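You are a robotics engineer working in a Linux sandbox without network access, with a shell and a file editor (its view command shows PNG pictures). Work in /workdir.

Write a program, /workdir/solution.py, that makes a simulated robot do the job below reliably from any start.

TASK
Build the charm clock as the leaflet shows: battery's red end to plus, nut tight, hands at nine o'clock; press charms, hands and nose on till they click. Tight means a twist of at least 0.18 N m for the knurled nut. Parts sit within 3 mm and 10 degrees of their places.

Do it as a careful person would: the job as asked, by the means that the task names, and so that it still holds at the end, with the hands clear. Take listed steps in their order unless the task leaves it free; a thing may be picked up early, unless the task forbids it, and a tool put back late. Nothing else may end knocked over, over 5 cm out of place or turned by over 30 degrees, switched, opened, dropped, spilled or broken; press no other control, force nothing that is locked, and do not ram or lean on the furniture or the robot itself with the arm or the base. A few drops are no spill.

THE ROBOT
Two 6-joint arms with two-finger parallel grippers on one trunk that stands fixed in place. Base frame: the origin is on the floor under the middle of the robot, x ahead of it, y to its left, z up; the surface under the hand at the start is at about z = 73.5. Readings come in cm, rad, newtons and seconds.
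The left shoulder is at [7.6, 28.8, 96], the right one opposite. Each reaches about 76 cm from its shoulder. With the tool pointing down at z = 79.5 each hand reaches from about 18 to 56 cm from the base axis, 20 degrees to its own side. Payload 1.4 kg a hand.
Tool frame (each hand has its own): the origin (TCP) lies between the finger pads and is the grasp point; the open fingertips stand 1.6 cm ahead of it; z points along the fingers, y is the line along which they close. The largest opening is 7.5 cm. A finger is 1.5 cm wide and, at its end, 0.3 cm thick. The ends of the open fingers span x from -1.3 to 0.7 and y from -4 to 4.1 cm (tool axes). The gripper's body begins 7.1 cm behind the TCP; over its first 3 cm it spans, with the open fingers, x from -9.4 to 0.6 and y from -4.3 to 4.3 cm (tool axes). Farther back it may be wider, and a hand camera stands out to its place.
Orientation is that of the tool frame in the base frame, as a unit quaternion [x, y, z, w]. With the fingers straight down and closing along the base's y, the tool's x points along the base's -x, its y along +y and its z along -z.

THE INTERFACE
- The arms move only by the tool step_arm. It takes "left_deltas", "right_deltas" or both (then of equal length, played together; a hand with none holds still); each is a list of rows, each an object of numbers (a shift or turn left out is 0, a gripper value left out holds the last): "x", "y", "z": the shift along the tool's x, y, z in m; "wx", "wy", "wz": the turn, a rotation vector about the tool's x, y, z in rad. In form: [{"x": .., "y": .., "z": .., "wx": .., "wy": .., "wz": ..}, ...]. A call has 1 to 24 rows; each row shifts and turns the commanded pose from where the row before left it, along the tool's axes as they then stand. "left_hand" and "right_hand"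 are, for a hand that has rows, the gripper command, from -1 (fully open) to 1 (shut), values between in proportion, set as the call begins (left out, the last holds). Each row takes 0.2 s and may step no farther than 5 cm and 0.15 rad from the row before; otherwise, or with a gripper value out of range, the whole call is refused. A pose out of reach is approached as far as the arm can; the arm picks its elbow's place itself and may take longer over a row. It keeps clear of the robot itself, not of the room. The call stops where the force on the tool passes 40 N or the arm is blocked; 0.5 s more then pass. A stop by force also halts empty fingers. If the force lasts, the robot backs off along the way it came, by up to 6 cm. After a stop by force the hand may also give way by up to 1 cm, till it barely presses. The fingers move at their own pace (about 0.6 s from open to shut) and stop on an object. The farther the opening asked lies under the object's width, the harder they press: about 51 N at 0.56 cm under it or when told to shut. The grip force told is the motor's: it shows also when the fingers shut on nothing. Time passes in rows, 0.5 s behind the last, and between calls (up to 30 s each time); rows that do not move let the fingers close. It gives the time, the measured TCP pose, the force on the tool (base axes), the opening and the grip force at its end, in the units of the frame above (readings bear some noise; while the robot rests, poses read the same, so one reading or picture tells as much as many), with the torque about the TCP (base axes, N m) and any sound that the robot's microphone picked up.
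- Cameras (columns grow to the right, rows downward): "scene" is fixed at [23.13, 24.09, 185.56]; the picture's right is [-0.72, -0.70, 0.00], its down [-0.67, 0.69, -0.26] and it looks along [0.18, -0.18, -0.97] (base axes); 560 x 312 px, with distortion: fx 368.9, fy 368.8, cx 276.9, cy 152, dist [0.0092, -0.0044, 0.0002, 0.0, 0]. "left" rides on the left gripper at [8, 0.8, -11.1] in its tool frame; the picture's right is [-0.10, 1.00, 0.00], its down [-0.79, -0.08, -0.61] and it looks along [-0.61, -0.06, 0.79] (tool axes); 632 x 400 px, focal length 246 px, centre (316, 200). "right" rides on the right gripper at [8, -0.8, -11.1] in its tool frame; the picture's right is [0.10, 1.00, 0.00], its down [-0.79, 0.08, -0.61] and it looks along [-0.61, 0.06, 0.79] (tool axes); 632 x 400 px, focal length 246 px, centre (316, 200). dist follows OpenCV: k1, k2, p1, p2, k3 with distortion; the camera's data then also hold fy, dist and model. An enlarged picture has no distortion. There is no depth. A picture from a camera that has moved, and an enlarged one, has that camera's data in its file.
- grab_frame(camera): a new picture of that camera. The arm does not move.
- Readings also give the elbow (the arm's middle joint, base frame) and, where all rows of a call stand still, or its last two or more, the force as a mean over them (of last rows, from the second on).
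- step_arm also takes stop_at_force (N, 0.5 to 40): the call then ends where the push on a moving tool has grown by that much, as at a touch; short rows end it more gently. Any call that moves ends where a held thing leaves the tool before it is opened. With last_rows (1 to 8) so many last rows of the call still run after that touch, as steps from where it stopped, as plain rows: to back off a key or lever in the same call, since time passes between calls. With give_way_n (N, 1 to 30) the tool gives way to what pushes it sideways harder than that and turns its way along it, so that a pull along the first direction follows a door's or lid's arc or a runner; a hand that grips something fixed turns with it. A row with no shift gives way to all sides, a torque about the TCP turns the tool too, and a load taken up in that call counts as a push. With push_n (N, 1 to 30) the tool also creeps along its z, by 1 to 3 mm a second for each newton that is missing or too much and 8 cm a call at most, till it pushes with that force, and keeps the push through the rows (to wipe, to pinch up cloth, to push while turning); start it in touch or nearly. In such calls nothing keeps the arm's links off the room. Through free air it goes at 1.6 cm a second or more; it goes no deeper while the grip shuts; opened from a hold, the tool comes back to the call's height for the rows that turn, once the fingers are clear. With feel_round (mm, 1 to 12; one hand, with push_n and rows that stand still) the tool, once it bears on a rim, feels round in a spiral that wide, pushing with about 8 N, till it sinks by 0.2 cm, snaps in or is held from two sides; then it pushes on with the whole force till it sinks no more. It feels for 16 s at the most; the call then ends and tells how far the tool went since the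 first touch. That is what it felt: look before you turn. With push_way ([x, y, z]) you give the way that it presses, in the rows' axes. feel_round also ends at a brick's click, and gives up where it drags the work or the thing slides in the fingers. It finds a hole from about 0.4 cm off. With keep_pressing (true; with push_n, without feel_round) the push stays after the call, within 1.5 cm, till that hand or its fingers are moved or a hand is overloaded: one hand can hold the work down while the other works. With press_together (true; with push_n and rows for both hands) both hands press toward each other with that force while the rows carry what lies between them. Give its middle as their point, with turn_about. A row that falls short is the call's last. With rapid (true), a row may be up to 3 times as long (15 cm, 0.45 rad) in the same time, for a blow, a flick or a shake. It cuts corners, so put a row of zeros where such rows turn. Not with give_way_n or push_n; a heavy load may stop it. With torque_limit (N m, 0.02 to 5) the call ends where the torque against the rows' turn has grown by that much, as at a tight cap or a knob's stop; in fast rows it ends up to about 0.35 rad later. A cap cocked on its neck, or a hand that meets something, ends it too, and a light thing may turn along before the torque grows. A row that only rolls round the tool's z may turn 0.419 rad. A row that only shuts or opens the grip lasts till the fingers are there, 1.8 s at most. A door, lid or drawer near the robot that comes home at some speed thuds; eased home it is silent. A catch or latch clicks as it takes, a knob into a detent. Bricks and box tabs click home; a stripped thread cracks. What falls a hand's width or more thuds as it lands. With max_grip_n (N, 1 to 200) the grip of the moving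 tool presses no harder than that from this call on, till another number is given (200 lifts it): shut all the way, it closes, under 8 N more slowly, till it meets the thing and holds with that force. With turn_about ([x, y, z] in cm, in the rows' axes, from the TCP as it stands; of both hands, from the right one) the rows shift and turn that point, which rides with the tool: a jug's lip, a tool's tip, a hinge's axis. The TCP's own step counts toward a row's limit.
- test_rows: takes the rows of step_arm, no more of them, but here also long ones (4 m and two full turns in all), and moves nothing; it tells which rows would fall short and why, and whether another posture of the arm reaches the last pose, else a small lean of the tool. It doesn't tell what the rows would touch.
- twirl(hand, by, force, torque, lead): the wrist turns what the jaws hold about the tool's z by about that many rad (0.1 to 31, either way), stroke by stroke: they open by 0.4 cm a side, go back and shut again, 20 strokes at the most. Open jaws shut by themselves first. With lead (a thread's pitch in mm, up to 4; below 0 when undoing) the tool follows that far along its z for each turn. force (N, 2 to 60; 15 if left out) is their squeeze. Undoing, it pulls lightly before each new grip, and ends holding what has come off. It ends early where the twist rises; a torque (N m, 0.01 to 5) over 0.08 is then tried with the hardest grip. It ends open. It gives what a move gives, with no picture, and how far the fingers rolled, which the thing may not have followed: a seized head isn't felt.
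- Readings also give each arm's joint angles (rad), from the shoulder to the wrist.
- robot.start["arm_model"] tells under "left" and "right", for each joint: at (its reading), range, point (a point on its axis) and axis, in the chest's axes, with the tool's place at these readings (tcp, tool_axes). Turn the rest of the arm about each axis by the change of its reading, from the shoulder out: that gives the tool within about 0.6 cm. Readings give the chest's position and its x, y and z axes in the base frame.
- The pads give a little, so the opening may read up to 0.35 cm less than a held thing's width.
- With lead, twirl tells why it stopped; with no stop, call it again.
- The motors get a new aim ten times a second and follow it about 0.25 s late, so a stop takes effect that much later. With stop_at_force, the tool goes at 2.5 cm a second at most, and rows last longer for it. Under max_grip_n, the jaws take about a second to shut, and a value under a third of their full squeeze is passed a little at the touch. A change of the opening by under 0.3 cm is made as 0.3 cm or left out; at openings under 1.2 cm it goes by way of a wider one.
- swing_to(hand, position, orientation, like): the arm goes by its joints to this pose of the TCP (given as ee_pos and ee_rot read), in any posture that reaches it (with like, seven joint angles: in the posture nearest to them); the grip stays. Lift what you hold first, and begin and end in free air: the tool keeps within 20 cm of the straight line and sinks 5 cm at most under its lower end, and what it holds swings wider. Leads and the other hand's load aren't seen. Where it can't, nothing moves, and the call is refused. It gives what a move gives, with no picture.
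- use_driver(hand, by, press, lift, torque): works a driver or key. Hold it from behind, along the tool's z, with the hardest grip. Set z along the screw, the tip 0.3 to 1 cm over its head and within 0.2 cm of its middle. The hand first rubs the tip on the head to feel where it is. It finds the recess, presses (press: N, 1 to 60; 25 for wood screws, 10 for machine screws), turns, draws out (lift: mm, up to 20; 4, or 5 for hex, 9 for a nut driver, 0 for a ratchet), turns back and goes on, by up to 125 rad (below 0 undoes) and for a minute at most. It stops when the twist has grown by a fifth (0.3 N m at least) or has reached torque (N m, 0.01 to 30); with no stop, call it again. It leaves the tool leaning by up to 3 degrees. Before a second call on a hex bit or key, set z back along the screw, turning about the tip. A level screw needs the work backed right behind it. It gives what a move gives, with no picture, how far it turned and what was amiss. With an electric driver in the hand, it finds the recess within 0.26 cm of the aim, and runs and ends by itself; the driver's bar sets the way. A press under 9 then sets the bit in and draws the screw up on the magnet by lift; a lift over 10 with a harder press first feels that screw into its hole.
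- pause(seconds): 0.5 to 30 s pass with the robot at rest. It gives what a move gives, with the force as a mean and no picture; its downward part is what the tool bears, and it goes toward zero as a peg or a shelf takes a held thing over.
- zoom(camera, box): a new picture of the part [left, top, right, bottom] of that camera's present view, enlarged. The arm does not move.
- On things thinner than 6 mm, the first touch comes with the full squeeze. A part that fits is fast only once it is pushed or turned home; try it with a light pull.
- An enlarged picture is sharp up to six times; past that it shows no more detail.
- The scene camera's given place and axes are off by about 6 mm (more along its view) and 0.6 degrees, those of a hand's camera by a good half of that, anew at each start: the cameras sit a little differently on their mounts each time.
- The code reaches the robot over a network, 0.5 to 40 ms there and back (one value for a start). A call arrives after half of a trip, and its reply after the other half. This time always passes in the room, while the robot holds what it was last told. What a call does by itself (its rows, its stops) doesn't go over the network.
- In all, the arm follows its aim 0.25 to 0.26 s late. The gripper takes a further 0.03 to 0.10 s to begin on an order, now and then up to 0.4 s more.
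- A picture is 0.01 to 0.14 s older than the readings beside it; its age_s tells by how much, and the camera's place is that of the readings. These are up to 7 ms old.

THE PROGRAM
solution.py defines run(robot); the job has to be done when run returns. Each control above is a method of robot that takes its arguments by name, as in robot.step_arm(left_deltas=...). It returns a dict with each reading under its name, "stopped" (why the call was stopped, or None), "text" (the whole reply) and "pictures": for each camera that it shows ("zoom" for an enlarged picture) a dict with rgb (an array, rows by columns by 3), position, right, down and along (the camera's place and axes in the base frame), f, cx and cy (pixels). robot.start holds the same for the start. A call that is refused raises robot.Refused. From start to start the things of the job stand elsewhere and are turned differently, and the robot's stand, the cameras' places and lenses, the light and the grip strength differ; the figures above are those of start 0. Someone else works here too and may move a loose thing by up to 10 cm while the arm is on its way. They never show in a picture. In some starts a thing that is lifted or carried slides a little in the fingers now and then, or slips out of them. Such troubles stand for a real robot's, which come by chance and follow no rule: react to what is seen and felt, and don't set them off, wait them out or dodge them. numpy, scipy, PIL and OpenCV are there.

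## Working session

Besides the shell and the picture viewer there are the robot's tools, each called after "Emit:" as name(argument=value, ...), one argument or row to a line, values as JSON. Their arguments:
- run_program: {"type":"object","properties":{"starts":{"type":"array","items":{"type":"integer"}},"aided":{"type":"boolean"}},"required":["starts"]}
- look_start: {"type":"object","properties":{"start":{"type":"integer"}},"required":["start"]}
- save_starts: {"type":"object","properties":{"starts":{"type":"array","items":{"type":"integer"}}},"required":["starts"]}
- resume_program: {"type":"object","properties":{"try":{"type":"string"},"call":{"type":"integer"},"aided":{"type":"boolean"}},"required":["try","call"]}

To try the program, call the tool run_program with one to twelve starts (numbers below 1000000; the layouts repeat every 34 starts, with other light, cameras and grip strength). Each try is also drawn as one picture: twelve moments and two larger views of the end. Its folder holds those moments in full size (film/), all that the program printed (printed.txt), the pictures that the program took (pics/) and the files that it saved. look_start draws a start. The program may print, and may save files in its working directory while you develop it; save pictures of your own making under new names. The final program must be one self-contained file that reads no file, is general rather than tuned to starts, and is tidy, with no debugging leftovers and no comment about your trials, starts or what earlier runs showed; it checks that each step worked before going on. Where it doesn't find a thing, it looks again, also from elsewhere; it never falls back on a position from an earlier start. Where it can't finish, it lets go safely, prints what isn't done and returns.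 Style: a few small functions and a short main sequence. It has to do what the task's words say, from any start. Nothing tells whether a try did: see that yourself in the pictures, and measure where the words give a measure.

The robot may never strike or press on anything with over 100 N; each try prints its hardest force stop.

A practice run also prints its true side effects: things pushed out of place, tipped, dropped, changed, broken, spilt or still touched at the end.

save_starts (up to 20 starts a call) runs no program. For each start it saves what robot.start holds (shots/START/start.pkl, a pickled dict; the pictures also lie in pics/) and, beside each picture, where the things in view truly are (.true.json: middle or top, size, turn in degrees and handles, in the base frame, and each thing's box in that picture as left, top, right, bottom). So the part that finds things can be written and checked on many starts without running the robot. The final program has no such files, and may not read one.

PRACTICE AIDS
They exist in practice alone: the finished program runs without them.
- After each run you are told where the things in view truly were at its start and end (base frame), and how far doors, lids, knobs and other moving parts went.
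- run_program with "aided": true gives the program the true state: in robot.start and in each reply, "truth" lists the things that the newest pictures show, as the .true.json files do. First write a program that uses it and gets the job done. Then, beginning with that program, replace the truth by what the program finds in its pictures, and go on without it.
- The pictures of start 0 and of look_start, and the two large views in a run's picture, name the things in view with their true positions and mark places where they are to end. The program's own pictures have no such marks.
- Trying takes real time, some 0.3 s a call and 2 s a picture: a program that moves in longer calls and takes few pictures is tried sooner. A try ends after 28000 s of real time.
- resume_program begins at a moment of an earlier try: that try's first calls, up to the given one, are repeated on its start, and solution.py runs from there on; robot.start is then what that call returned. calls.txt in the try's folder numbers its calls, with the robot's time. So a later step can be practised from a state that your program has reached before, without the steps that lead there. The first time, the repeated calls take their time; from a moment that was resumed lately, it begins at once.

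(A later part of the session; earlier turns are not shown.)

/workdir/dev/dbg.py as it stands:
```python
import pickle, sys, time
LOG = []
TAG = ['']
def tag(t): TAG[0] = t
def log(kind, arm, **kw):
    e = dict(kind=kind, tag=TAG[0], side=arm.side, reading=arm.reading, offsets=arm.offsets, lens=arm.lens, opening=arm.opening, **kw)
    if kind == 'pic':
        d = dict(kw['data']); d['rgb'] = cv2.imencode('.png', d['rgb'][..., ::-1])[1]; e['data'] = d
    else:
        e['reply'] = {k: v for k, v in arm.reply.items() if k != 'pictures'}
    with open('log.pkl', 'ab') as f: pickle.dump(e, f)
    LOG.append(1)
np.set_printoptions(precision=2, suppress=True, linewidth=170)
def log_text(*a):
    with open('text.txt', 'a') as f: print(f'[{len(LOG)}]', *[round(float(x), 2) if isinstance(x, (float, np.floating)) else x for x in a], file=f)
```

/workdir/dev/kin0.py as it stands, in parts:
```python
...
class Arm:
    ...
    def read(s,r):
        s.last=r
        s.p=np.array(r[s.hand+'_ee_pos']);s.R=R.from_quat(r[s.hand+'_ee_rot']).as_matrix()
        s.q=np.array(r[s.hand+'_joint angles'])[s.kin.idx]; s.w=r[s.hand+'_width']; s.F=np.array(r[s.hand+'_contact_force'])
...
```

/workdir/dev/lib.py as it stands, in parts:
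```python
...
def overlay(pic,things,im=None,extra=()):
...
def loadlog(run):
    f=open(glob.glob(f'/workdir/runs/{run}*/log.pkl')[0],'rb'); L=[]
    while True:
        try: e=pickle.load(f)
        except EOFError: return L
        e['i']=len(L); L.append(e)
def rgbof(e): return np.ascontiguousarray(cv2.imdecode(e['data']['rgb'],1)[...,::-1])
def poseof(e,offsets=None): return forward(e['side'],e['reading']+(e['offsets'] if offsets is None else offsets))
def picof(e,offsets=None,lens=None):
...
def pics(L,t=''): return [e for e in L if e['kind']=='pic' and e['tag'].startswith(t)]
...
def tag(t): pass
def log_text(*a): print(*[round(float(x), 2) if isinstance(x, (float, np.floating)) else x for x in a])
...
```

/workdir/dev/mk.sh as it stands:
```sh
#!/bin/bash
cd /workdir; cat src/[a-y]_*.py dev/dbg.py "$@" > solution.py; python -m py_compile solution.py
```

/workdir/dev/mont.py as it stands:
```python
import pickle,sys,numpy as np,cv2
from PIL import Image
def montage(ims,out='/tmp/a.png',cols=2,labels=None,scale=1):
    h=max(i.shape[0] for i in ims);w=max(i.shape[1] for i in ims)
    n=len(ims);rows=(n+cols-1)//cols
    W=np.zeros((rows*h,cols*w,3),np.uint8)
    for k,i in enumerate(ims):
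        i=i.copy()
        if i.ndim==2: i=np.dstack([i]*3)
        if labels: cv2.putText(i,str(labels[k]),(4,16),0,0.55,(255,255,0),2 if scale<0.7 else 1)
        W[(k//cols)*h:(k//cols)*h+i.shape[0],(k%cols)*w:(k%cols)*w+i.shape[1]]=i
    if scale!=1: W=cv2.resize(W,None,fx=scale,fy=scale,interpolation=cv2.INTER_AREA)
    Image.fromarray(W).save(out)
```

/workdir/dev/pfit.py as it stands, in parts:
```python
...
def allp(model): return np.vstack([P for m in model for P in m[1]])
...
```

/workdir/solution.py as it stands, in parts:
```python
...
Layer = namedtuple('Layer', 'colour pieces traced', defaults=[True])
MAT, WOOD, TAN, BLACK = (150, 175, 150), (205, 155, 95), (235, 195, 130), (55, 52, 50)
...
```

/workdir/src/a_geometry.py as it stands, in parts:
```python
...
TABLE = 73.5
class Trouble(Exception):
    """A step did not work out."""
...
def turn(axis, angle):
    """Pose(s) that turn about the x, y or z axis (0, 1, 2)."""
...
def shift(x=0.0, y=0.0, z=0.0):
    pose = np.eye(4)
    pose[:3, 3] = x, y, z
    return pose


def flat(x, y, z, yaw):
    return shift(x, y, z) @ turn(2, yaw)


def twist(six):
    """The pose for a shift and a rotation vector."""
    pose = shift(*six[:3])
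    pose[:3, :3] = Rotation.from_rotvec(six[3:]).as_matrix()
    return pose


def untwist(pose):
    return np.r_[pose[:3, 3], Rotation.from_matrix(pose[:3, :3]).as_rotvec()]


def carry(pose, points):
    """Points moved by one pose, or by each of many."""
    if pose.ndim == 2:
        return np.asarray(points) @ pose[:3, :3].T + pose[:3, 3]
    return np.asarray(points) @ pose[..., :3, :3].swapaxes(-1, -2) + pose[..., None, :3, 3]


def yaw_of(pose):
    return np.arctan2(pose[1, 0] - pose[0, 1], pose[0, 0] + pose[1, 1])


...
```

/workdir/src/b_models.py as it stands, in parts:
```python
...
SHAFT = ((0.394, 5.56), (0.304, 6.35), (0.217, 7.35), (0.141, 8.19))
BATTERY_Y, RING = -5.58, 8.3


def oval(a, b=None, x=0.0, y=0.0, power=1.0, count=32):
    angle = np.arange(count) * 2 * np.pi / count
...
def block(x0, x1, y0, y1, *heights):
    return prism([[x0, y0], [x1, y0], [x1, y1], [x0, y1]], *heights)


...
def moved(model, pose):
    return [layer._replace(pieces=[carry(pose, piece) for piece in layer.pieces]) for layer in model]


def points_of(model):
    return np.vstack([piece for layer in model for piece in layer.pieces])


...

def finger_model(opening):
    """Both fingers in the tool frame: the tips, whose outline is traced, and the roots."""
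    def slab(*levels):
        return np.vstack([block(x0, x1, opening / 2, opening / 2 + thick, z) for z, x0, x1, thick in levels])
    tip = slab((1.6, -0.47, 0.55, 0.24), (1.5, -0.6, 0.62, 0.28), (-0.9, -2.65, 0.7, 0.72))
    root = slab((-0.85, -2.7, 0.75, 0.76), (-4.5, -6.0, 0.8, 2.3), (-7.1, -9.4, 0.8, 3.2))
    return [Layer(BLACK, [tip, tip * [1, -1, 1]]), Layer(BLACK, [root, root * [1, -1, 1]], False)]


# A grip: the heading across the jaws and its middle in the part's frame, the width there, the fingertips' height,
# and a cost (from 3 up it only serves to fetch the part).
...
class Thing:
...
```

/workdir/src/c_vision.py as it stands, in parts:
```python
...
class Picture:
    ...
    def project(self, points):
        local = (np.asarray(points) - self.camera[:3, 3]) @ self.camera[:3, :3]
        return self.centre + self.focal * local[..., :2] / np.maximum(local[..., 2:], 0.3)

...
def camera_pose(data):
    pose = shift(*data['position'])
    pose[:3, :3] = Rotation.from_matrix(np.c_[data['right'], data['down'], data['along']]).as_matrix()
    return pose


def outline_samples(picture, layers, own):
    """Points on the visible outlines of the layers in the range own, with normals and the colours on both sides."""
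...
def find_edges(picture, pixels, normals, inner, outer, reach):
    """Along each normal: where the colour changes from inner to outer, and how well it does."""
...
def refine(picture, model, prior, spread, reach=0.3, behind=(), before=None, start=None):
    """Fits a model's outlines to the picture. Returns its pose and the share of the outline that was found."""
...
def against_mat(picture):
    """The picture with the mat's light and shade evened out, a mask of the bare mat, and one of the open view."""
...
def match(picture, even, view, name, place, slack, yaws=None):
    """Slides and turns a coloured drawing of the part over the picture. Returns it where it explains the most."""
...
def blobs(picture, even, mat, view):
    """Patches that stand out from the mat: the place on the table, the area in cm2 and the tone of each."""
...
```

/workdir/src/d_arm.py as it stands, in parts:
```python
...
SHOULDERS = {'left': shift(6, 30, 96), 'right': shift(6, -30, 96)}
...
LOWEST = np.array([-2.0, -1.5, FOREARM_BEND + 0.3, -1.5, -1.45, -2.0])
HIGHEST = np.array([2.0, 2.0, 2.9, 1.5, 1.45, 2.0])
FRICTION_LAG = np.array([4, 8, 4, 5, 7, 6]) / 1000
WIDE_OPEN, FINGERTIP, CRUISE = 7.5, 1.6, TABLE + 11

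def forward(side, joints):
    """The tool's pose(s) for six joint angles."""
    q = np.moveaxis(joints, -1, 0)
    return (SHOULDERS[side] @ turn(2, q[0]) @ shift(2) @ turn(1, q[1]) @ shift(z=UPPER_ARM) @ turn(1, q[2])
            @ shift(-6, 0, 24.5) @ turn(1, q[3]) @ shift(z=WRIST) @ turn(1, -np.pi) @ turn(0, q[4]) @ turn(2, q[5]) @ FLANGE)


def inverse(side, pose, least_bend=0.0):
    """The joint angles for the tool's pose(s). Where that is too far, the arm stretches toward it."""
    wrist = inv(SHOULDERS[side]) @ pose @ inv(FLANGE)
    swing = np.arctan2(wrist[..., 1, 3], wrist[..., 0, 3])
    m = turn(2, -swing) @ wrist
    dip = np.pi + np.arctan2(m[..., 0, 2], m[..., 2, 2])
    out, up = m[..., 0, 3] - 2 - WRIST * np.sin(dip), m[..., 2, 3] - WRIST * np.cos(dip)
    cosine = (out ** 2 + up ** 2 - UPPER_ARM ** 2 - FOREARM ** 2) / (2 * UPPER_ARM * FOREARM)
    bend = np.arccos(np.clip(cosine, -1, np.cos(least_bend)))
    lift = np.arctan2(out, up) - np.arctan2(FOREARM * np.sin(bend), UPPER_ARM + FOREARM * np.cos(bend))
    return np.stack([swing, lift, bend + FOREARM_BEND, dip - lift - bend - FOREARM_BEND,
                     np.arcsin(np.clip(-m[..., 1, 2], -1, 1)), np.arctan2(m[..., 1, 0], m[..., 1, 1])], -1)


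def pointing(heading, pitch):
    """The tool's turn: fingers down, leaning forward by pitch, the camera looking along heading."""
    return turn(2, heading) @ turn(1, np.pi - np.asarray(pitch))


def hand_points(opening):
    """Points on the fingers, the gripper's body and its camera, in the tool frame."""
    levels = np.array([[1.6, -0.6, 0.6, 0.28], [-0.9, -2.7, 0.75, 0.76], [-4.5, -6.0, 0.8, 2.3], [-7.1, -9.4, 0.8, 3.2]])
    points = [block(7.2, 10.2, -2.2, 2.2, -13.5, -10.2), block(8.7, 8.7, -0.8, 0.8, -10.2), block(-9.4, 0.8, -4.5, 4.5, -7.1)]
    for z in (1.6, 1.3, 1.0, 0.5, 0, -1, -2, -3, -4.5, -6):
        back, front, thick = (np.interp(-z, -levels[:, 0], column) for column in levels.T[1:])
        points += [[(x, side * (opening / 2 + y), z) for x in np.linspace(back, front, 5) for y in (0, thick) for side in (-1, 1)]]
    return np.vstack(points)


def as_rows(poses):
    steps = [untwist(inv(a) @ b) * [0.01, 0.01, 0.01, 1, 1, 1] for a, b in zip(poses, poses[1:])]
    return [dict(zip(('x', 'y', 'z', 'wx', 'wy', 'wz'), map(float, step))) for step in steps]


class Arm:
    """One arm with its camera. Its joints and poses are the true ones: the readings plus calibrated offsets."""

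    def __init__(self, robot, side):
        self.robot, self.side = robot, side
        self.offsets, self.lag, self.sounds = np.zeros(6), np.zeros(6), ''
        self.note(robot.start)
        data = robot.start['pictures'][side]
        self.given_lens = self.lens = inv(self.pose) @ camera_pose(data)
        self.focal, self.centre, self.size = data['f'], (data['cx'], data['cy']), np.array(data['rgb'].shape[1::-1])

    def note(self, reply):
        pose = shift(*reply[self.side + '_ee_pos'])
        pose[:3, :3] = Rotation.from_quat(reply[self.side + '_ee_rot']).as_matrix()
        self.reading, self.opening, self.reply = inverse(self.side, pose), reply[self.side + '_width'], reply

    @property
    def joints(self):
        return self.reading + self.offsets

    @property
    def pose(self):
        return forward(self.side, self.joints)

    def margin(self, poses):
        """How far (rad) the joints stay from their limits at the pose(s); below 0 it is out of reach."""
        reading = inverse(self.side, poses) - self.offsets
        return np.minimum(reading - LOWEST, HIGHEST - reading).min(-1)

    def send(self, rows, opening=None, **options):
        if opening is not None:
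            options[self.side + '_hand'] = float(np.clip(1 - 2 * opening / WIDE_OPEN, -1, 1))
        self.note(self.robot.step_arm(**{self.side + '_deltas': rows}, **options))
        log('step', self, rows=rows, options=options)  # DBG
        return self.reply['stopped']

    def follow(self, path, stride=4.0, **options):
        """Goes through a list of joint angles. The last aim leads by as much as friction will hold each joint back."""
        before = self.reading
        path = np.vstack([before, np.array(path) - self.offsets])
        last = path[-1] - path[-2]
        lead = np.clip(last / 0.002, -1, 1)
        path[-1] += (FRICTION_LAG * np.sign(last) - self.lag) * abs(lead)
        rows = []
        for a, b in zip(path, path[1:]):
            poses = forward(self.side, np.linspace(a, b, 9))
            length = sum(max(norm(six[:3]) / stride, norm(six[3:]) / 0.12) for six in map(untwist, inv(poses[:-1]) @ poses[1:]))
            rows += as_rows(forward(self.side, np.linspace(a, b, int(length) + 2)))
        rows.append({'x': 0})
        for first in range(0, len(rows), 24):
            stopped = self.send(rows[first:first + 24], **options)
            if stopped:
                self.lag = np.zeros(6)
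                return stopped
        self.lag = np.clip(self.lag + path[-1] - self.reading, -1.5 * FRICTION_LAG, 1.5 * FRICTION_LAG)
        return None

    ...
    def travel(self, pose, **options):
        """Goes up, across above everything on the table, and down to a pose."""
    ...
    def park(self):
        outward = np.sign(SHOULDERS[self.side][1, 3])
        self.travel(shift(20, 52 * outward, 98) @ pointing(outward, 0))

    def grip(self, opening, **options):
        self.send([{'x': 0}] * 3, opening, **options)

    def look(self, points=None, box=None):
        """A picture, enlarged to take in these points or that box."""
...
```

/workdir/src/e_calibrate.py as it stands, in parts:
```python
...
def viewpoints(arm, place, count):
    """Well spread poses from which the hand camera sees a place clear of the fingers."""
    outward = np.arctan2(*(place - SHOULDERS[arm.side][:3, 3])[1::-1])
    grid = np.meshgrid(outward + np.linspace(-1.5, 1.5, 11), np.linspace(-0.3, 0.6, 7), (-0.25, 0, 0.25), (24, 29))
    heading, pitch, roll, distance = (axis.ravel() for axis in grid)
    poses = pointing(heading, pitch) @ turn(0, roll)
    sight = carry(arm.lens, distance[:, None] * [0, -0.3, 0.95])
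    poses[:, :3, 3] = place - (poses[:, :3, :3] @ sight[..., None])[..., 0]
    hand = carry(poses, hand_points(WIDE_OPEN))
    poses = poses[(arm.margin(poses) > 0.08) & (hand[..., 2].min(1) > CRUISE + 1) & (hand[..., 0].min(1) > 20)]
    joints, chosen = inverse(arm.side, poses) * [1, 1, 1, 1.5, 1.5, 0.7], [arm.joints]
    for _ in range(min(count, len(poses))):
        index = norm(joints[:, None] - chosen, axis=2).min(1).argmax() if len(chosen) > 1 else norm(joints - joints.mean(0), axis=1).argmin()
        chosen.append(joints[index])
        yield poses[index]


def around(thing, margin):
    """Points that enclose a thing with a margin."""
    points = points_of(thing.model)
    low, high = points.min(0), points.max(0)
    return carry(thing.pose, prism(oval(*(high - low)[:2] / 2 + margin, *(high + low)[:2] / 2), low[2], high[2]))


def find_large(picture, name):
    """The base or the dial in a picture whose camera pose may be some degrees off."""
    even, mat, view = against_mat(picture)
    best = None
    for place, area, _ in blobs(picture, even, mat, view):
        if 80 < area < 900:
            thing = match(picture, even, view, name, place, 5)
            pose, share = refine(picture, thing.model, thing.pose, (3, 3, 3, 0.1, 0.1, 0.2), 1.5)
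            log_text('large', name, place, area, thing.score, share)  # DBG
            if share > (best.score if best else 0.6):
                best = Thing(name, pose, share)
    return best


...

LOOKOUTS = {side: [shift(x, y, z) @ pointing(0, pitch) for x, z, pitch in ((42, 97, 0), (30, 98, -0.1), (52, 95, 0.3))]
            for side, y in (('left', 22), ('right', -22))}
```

View /tmp/a.png

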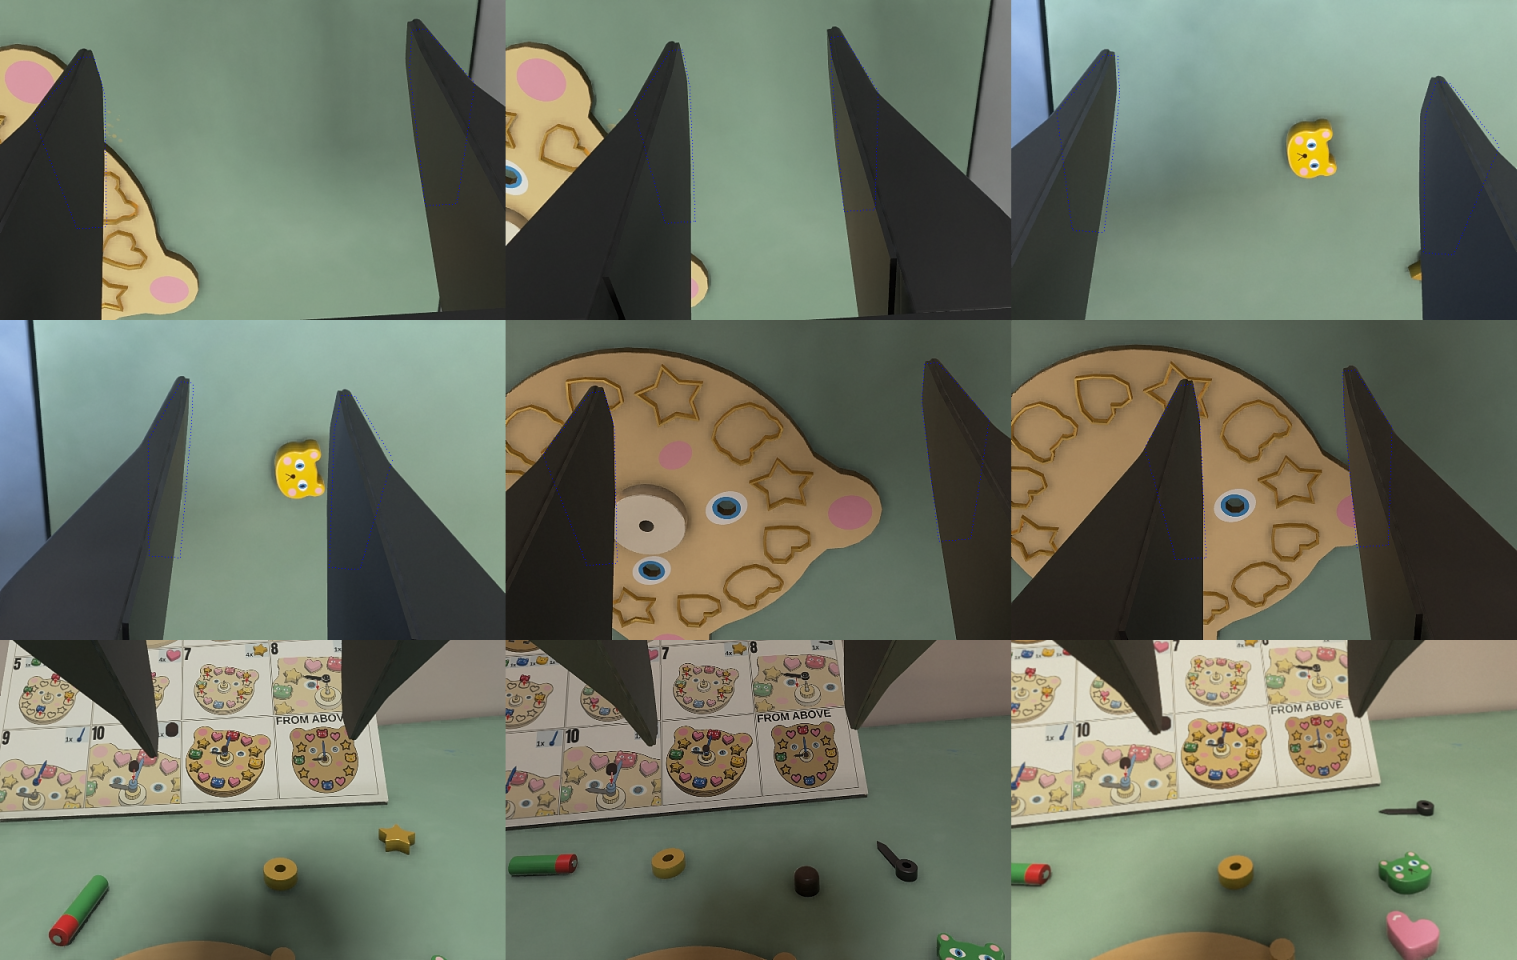

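```bash
cd /workdir/dev; cat > pfit2.py <<'EOF'
from lib import *
def pfit(make,p,keys,sets,reaches=(6,4,3,3),psig=0.3,verbose=True):
    """sets: list of dict(pics=[(picture,behind,before,arg)], pose, spread); make(p,arg)->model.  Samples tied to the model by nearest hull segment."""
    p=dict(p);p0=np.array([p[k] for k in keys]);ns=len(sets)
    x=np.r_[np.zeros(6*ns),p0];x0=x.copy();sig=np.r_[np.concatenate([s['spread'] for s in sets]),np.ones(len(keys))*psig]
    for reach in reaches:
        M=[]
        for n,s in enumerate(sets):
            T=s['pose']@twist(x[6*n:6*n+6])
            for pic,behind,before,arg in s['pics']:
                model=make(p,arg); own=range(len(behind),len(behind)+len(model))
                pts,N,ci,co=outline_samples(pic,list(behind)+moved(model,T)+list(before),own)
                if len(pts)<5: continue
                E,w=find_edges(pic,pic.project(pts),N,ci,co,reach)
                # derivative of the samples by the parameters: same silhouettes segments
                loc=carry(inv(T),pts); allp=points_of(model); A=[];B=[];off=0
                for l in model:
                    for pc in l.pieces:
                        if l.traced:
                            h=cv2.convexHull(pic.project(carry(T,pc)).astype(np.float32),returnPoints=False)[:,0]+off; A+=list(h);B+=list(np.roll(h,-1))
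                        off+=len(pc)
                A=np.array(A);B=np.array(B);d=allp[B]-allp[A]
                t=np.clip(((loc[:,None]-allp[A])*d).sum(2)/((d*d).sum(1)+1e-12),0,1); j=norm(allp[A]+t[...,None]*d-loc[:,None],axis=2).argmin(1); t=t[np.arange(len(j)),j][:,None]
                D=[]
                for k in keys:
                    dp=(points_of(make(dict(p,**{k:p[k]+1e-3}),arg))-allp)/1e-3; D.append(dp[A[j]]*(1-t)+dp[B[j]]*t)
                M.append((n,pic,loc,np.array(D).reshape(len(keys),len(loc),3),N,E,w))
        pc=x[6*ns:].copy()
        for it in range(4):
            H=np.diag(1/sig**2);g=(x-x0)/sig**2;R=[];W=[];W0=[]
            c=max(0.6,reach/3*0.7**it)
            for n,pic,loc,D,N,E,w0 in M:
                idx=np.r_[6*n:6*n+6,6*ns:len(x)]
                def res(v): return ((pic.project(carry(sets[n]['pose']@twist(v[:6]),loc+np.tensordot(v[6:]-pc,D,1)))-E)*N).sum(1)
                v=x[idx];r=res(v);J=np.stack([(res(v+1e-4*e)-r)/1e-4 for e in np.eye(len(v))],1)
                w=w0/(1+(r/c)**2)**2/(3*c)**2
                H[np.ix_(idx,idx)]+=J.T@(J*w[:,None]); g[idx]+=J.T@(w*r); R+=list(r);W+=list(w);W0+=list(w0)
            x=x-np.linalg.solve(H,g)
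        p.update(zip(keys,x[6*ns:]))
    R,W,W0=map(np.array,(R,W,W0));sd=np.sqrt(np.diag(np.linalg.inv(H)))[6*ns:]
    if verbose: print('rms',np.sqrt(np.average(R**2,weights=W)).round(3),'inl',(W0*(abs(R)<1.5)).mean().round(2),' '.join(f'{k}={p[k]:.3f}'+('?' if s>0.02 else '') for k,s in zip(keys,sd)))
    return p,[x[6*n:6*n+6] for n in range(ns)]
EOF
cat > t.py <<'EOF'
from pfit2 import *
def make(p,opening):
    def slab(*levels): return np.vstack([block(x0,x1,opening/2+p['gap'],opening/2+th,z) for z,x0,x1,th in levels])
    k=(p['kz'],p['kx0'],p['x1'],p['kt'])
    tip=slab((p['z0'],p['tx0'],p['tx1'],p['t0']),(p['z0']-0.12,p['ux0'],p['x1'],p['t1']),k)
    root=slab(k,(-7.1,p['rx0'],p['x1'],p['rt']))
    return [Layer(BLACK,[tip,tip*[1,-1,1]]),Layer(BLACK,[root,root*[1,-1,1]])]
p=dict(gap=0,z0=1.6,tx0=-.47,tx1=.55,t0=.24,ux0=-.6,x1=.65,t1=.28,kz=-.9,kx0=-2.65,kt=.72,rx0=-8,rt=3.0)
sets=[]
for k in (0,1,3):
    L=loadlog(f'010_start{k}')
    for s in ('left','right'):
        E=[e for e in pics(L,'fingers') if e['side']==s]; lens=E[0]['lens']; E+=[e for e in pics(L) if e['side']==s and e['data']['f']<420][:2]
        P=[(Picture(rgbof(e),e['data']['f'],(e['data']['cx'],e['data']['cy']),lens),[],[Layer(BLACK,[block(-9.4,1.5,-7,7,-6.6,-11)],False)],e['opening']) for e in E]
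        sets.append(dict(pics=P,pose=np.eye(4),spread=[.15,.15,.1,.004,.004,.004]))
p,six=pfit(make,p,[k for k in p if k not in('z0',)],sets,(14,10,7,5,4,3,3),psig=0.5)
print(np.array(six)*[10,10,10,57,57,57])
ims=[overlay(pc[0],[moved(make(p,pc[3]),twist(sx))]) for s,sx in list(zip(sets,six))[:2] for pc in s['pics'][:3]]
montage(ims,'/tmp/a.png',3,None,0.9)
EOF
python t.py
```

```text
rms 0.223 inl 0.83 gap=0.008 tx0=-0.393? tx1=0.485? t0=0.240? ux0=-0.751? x1=0.615? t1=0.275 kz=-1.154 kx0=-2.674? kt=0.746 rx0=-6.741? rt=3.237
[[ 1.05 -0.73  2.27 -0.03  0.03 -0.3 ]
 [ 0.2  -0.95  1.87  0.01  0.07 -0.07]
 [ 0.99  0.05  0.25 -0.07 -0.01  0.3 ]
 [-0.3   0.33 -2.45 -0.08 -0.07 -0.02]
 [-0.56 -0.21 -2.29  0.05 -0.   -0.22]
 [-0.4   0.56  2.53  0.1   0.   -0.28]]
```

View /tmp/a.png

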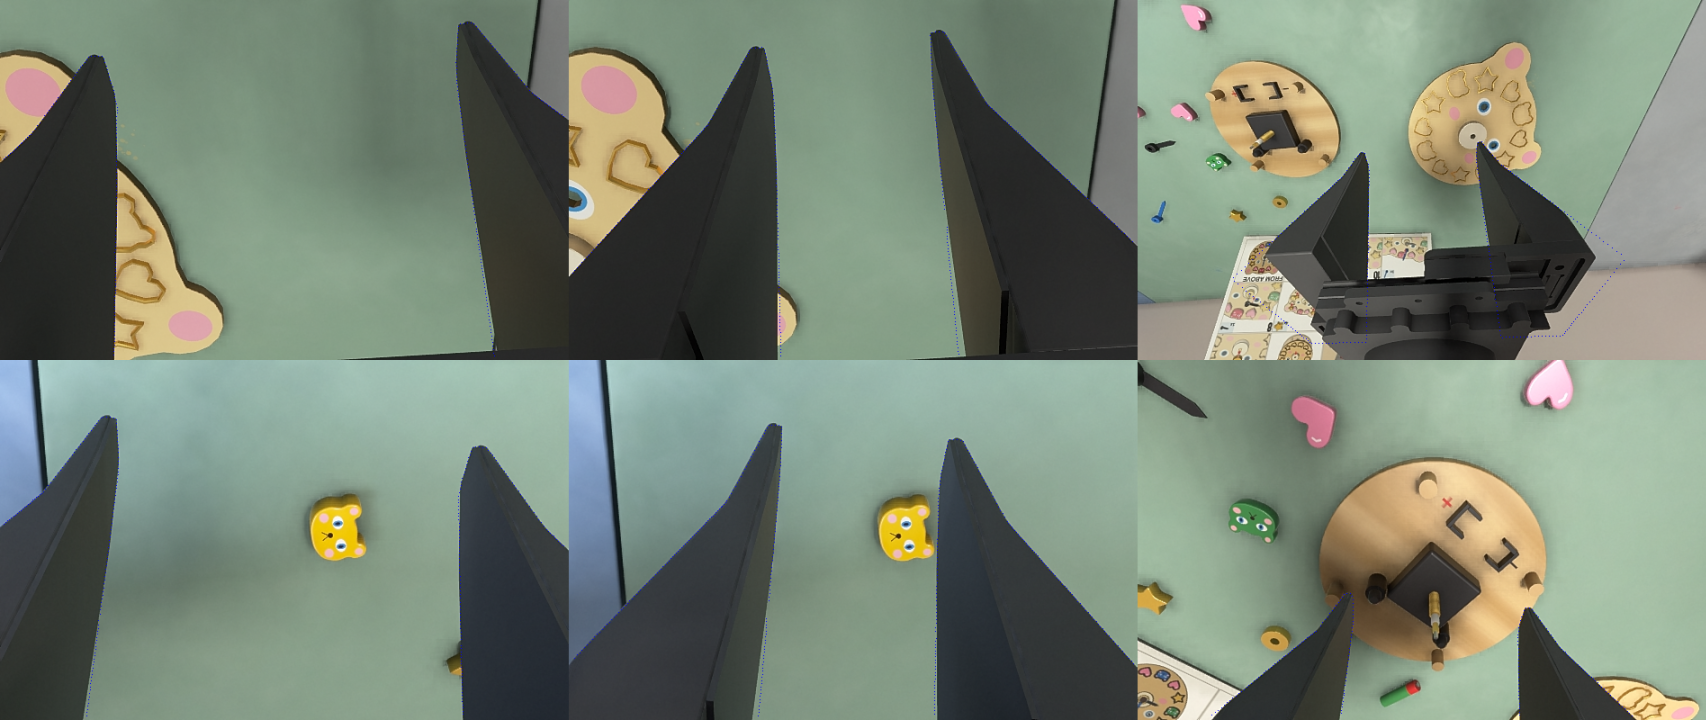

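```bash
cd /workdir; python - <<'EOF'
import re
s=open('src/b_models.py').read()
a=s.index('def finger_model'); b=s.index('# A grip:')
s=s[:a]+'''def finger_model(opening):
    """The fingers and the gripper's body in the tool frame."""
    def slab(*levels):
        return np.vstack([block(x0, x1, opening / 2, opening / 2 + thick, z) for z, x0, x1, thick in levels])
    tip, root = slab(*FINGER[:3]), slab(*FINGER[2:])
    return [Layer(BLACK, [tip, tip * [1, -1, 1], root, root * [1, -1, 1]]),
            Layer(BLACK, [block(-9.4, 1.0, -6.5, 6.5, -6.6, -11)], False)]


'''+s[b:]
s=s.replace("BATTERY_Y, RING = -5.58, 8.3\n","""BATTERY_Y, RING = -5.58, 8.3
# Sections through a finger: tool z, least and greatest x, thickness.
FINGER = np.array([[1.6, -0.39, 0.49, 0.24], [1.48, -0.75, 0.615, 0.275], [-1.15, -2.67, 0.615, 0.75], [-5.2, -5.45, 0.615, 2.44]])
""")
open('src/b_models.py','w').write(s)

s=open('src/d_arm.py').read()
s=s.replace("def forward(side, joints)","def forward(shoulder, joints)").replace("return (SHOULDERS[side] @ turn(2","return (shoulder @ turn(2")
s=s.replace("def inverse(side, pose,","def inverse(shoulder, pose,").replace("inv(SHOULDERS[side]) @ pose","inv(shoulder) @ pose")
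s=s.replace("FRICTION_LAG = np.array([4, 8, 4, 5, 7, 6]) / 1000","FRICTION_LAG, BACKLASH = np.array([6.5, 8, 4, 5, 7.5, 6.5]) / 1000, np.array([2.7, 0, 0, 0, 1, 0.5]) / 1000")
a=s.index("    levels = np.array([[1.6"); b=s.index("def as_rows")
s=s[:a]+'''    points = [block(7.2, 10.2, -2.2, 2.2, -13.5, -10.2), block(8.7, 8.7, -0.8, 0.8, -10.2), block(-9.4, 1, -5, 5, -7.1)]
    for z in (1.6, 1.4, 1.0, 0.5, 0, -1, -2, -3, -4, -5.2):
        back, front, thick = (np.interp(-z, -FINGER[:, 0], column) for column in FINGER.T[1:])
        points += [[(x, side * (opening / 2 + y), z) for x in np.linspace(back, front, 5) for y in (0, thick) for side in (-1, 1)]]
    return np.vstack(points)


'''+s[b:]
a=s.index("class Arm:"); b=s.index("    def send(")
s=s[:a]+'''class Arm:
    """One arm with its camera. Its joints and poses are the true ones: the readings, corrected by the calibration."""

    def __init__(self, robot, side):
        self.robot, self.side, self.shoulder = robot, side, SHOULDERS[side]
        self.offsets, self.sag, self.lag, self.reading = np.zeros(6), np.zeros(2), np.zeros(6), None
        self.note(robot.start)
        data = robot.start['pictures'][side]
        self.given_lens = self.lens = inv(self.pose) @ camera_pose(data)
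        self.focal, self.centre, self.size = data['f'], (data['cx'], data['cy']), np.array(data['rgb'].shape[1::-1])

    def note(self, reply):
        pose = shift(*reply[self.side + '_ee_pos'])
        pose[:3, :3] = Rotation.from_quat(reply[self.side + '_ee_rot']).as_matrix()
        motors = inverse(SHOULDERS[self.side], pose)
        self.reading = motors if self.reading is None else np.clip(self.reading, motors - BACKLASH, motors + BACKLASH)
        self.opening, self.reply = reply[self.side + '_width'], reply

    def errors(self, joints):
        """What the true joint angles have more than the readings."""
        errors = np.zeros_like(joints) + self.offsets
        errors[..., 1] += self.sag[0] * (np.sin(joints[..., 1]) - 0.5)
        errors[..., 3] += self.sag[1] * np.sin(joints[..., 1:4].sum(-1))
        return errors

    @property
    def joints(self):
        return self.reading + self.errors(self.reading)

    @property
    def pose(self):
        return forward(self.shoulder, self.joints)

    def margin(self, poses):
        """How far (rad) the joints stay from their limits at the pose(s); below 0 it is out of reach."""
        joints = inverse(self.shoulder, poses)
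        reading = joints - self.errors(joints)
        return np.minimum(np.minimum(reading, joints) - LOWEST, HIGHEST - reading).min(-1)

'''+s[b:]
s=s.replace("np.array(path) - self.offsets])","path - self.errors(np.array(path))])").replace("forward(self.side,","forward(self.shoulder,").replace("inverse(self.side,","inverse(self.shoulder,")
s=s.replace("outward = np.sign(SHOULDERS[self.side][1, 3])","outward = np.sign(self.shoulder[1, 3])")
open('src/d_arm.py','w').write(s)

s=open('src/e_calibrate.py').read()
s=s.replace("SHOULDERS[arm.side][:3, 3]","arm.shoulder[:3, 3]").replace("inverse(arm.side,","inverse(arm.shoulder,")
a=s.index("def find_large"); b=s.index("LOOKOUTS = ")
s=s[:a]+'''def find_large(picture, name, yaws=None):
    """The base or the dial in a picture whose camera pose may be some degrees off."""
    even, mat, view = against_mat(picture)
    best = None
    for place, area, _ in blobs(picture, even, mat, view):
        if 80 < area < 900:
            thing = match(picture, even, view, name, place, 5, yaws)
            pose, share = refine(picture, thing.model, thing.pose, (3, 3, 3, 0.1, 0.1, 0.2), 1.5)
            log_text('large', name, place, area, thing.score, share)  # DBG
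            if share > (best.score if best else 0.68):
                best = Thing(name, pose, share)
    return best


# What is calibrated, as usual value and spread: joint offsets, sag, the shoulder's mount, the camera's mount.
USUAL = np.r_[np.zeros(6), 0.009, 0.01, 0, 0, -0.5, 0, -0.01, np.zeros(6)]
SPREAD = np.r_[0.01, 0.015, 0.015, 0.07, 0.04, 0.04, 0.005, 0.005, 1, 1, 0.5, 0.008, 0.008, [0.3] * 3, [0.006] * 3]


def adjust(arm, sightings, base, first):
    """Fits an arm's errors to its sightings of the base and of its own fingers. The first arm also places the base."""
    readings, bases, fingers = map(np.array, zip(*sightings))
    start = base.pose

    def misfit(values):
        own = USUAL + SPREAD * values[3:]
        arm.offsets, arm.sag, arm.lens = own[:6], own[6:8], twist(own[13:]) @ arm.given_lens
        arm.shoulder = SHOULDERS[arm.side] @ twist(np.r_[own[8:13], 0])
        base.pose = flat(*start[:2, 3] + values[:2] * first, TABLE, yaw_of(start) + values[2] * first)
        seen = inv(base.pose) @ forward(arm.shoulder, readings + arm.errors(readings)) @ arm.lens @ bases
        return np.r_[np.ravel(untwist(seen) / [0.07, 0.07, 0.06, 0.003, 0.003, 0.003]),
                     np.ravel(untwist(arm.lens @ fingers) / [0.08, 0.04, 0.08, 0.02, 0.02, 0.01]), values[:3] / 10, values[3:]]

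    fit = least_squares(misfit, np.zeros(3 + len(USUAL)))
    fit = least_squares(misfit, fit.x, loss='soft_l1', f_scale=2)
    misfit(fit.x)
    log_text('cal', len(sightings), np.sqrt(np.mean(fit.fun[:-22] ** 2)), base.pose[:2, 3], np.degrees(arm.offsets), fit.x[9:])  # DBG


def calibrate(arm, base, first):
    """Calibrates an arm from several views of the base."""
    sightings = []
    for pose in viewpoints(arm, base.pose[:3, 3], 14):
        arm.travel(pose)
        arm.grip(WIDE_OPEN)
        tag('cal')  # DBG
        picture = arm.look(np.vstack([around(base, 1.5 if len(sightings) > 1 else 5), carry(arm.pose, block(0, 0, -4.5, 4.5, -1, 2))]))
        if len(sightings) > 1:
            seen = Thing('base', *refine(picture, base.model, base.pose, (1, 1, 1, 0.04, 0.04, 0.04), 1.2))
        else:
            seen = find_large(picture, 'base', yaw_of(base.pose) + np.array([-0.1, 0, 0.1]))
        fingers, share = refine(picture, finger_model(arm.opening), arm.pose, [0.3] * 3 + [0.006] * 3, 0.6, before=[])
        log_text('seen', seen and seen.score, share)  # DBG
        if seen and seen.score > 0.68 and share > 0.4:
            sightings.append((arm.reading, *inv(picture.camera) @ [seen.pose, fingers]))
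            adjust(arm, sightings, base, first)
        if len(sightings) == 8:
            break
    if len(sightings) < 4:
        raise Trouble(f'the {arm.side} arm could not be calibrated')


def find_base(arm):
    for pose in LOOKOUTS[arm.side]:
        arm.travel(pose)
        tag('find')  # DBG
        base = find_large(arm.look(), 'base')
        if base:
            return base
    raise Trouble('the base is not to be seen')


'''+s[b:]
open('src/e_calibrate.py','w').write(s)
s=open('src/a_geometry.py').read()
s=s.replace("return np.r_[pose[:3, 3], Rotation.from_matrix(pose[:3, :3]).as_rotvec()]","return np.concatenate([pose[..., :3, 3], Rotation.from_matrix(pose[..., :3, :3]).as_rotvec()], -1)")
open('src/a_geometry.py','w').write(s)
s=open('dev/dbg.py').read()
s=s.replace("offsets=arm.offsets,","offsets=arm.offsets, pose=arm.pose,")
open('dev/dbg.py','w').write(s)
s=open('dev/lib.py').read()
s=s.replace("def poseof(e,offsets=None): return forward(e['side'],","def poseof(e,offsets=None): return e['pose'] if 'pose' in e else forward(SHOULDERS[e['side']],")
open('dev/lib.py','w').write(s)
EOF
cat > dev/e5.py <<'EOF'
def run(robot):
    arms=[Arm(robot,'left'),Arm(robot,'right')]
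    arms[1].park()
    base=find_base(arms[0])
    for arm in arms:
        calibrate(arm,base,arm is arms[0])
        for P in LOOKOUTS[arm.side]:
            arm.travel(P)
            tag('tile')
            for u in (0,158,316): arm.look(box=[u,0,u+316,200])
        if arm.side=='left':
            arm.travel(shift(base.pose[0,3]+4,base.pose[1,3]-5,90)@pointing(0,0.7)); tag('leaflet'); arm.look(box=[250,90,450,210])
        arm.park()
    pickle.dump(base.pose,open('base.pkl','wb'))
EOF
dev/mk.sh dev/e5.py
```

```text
(no output)
```

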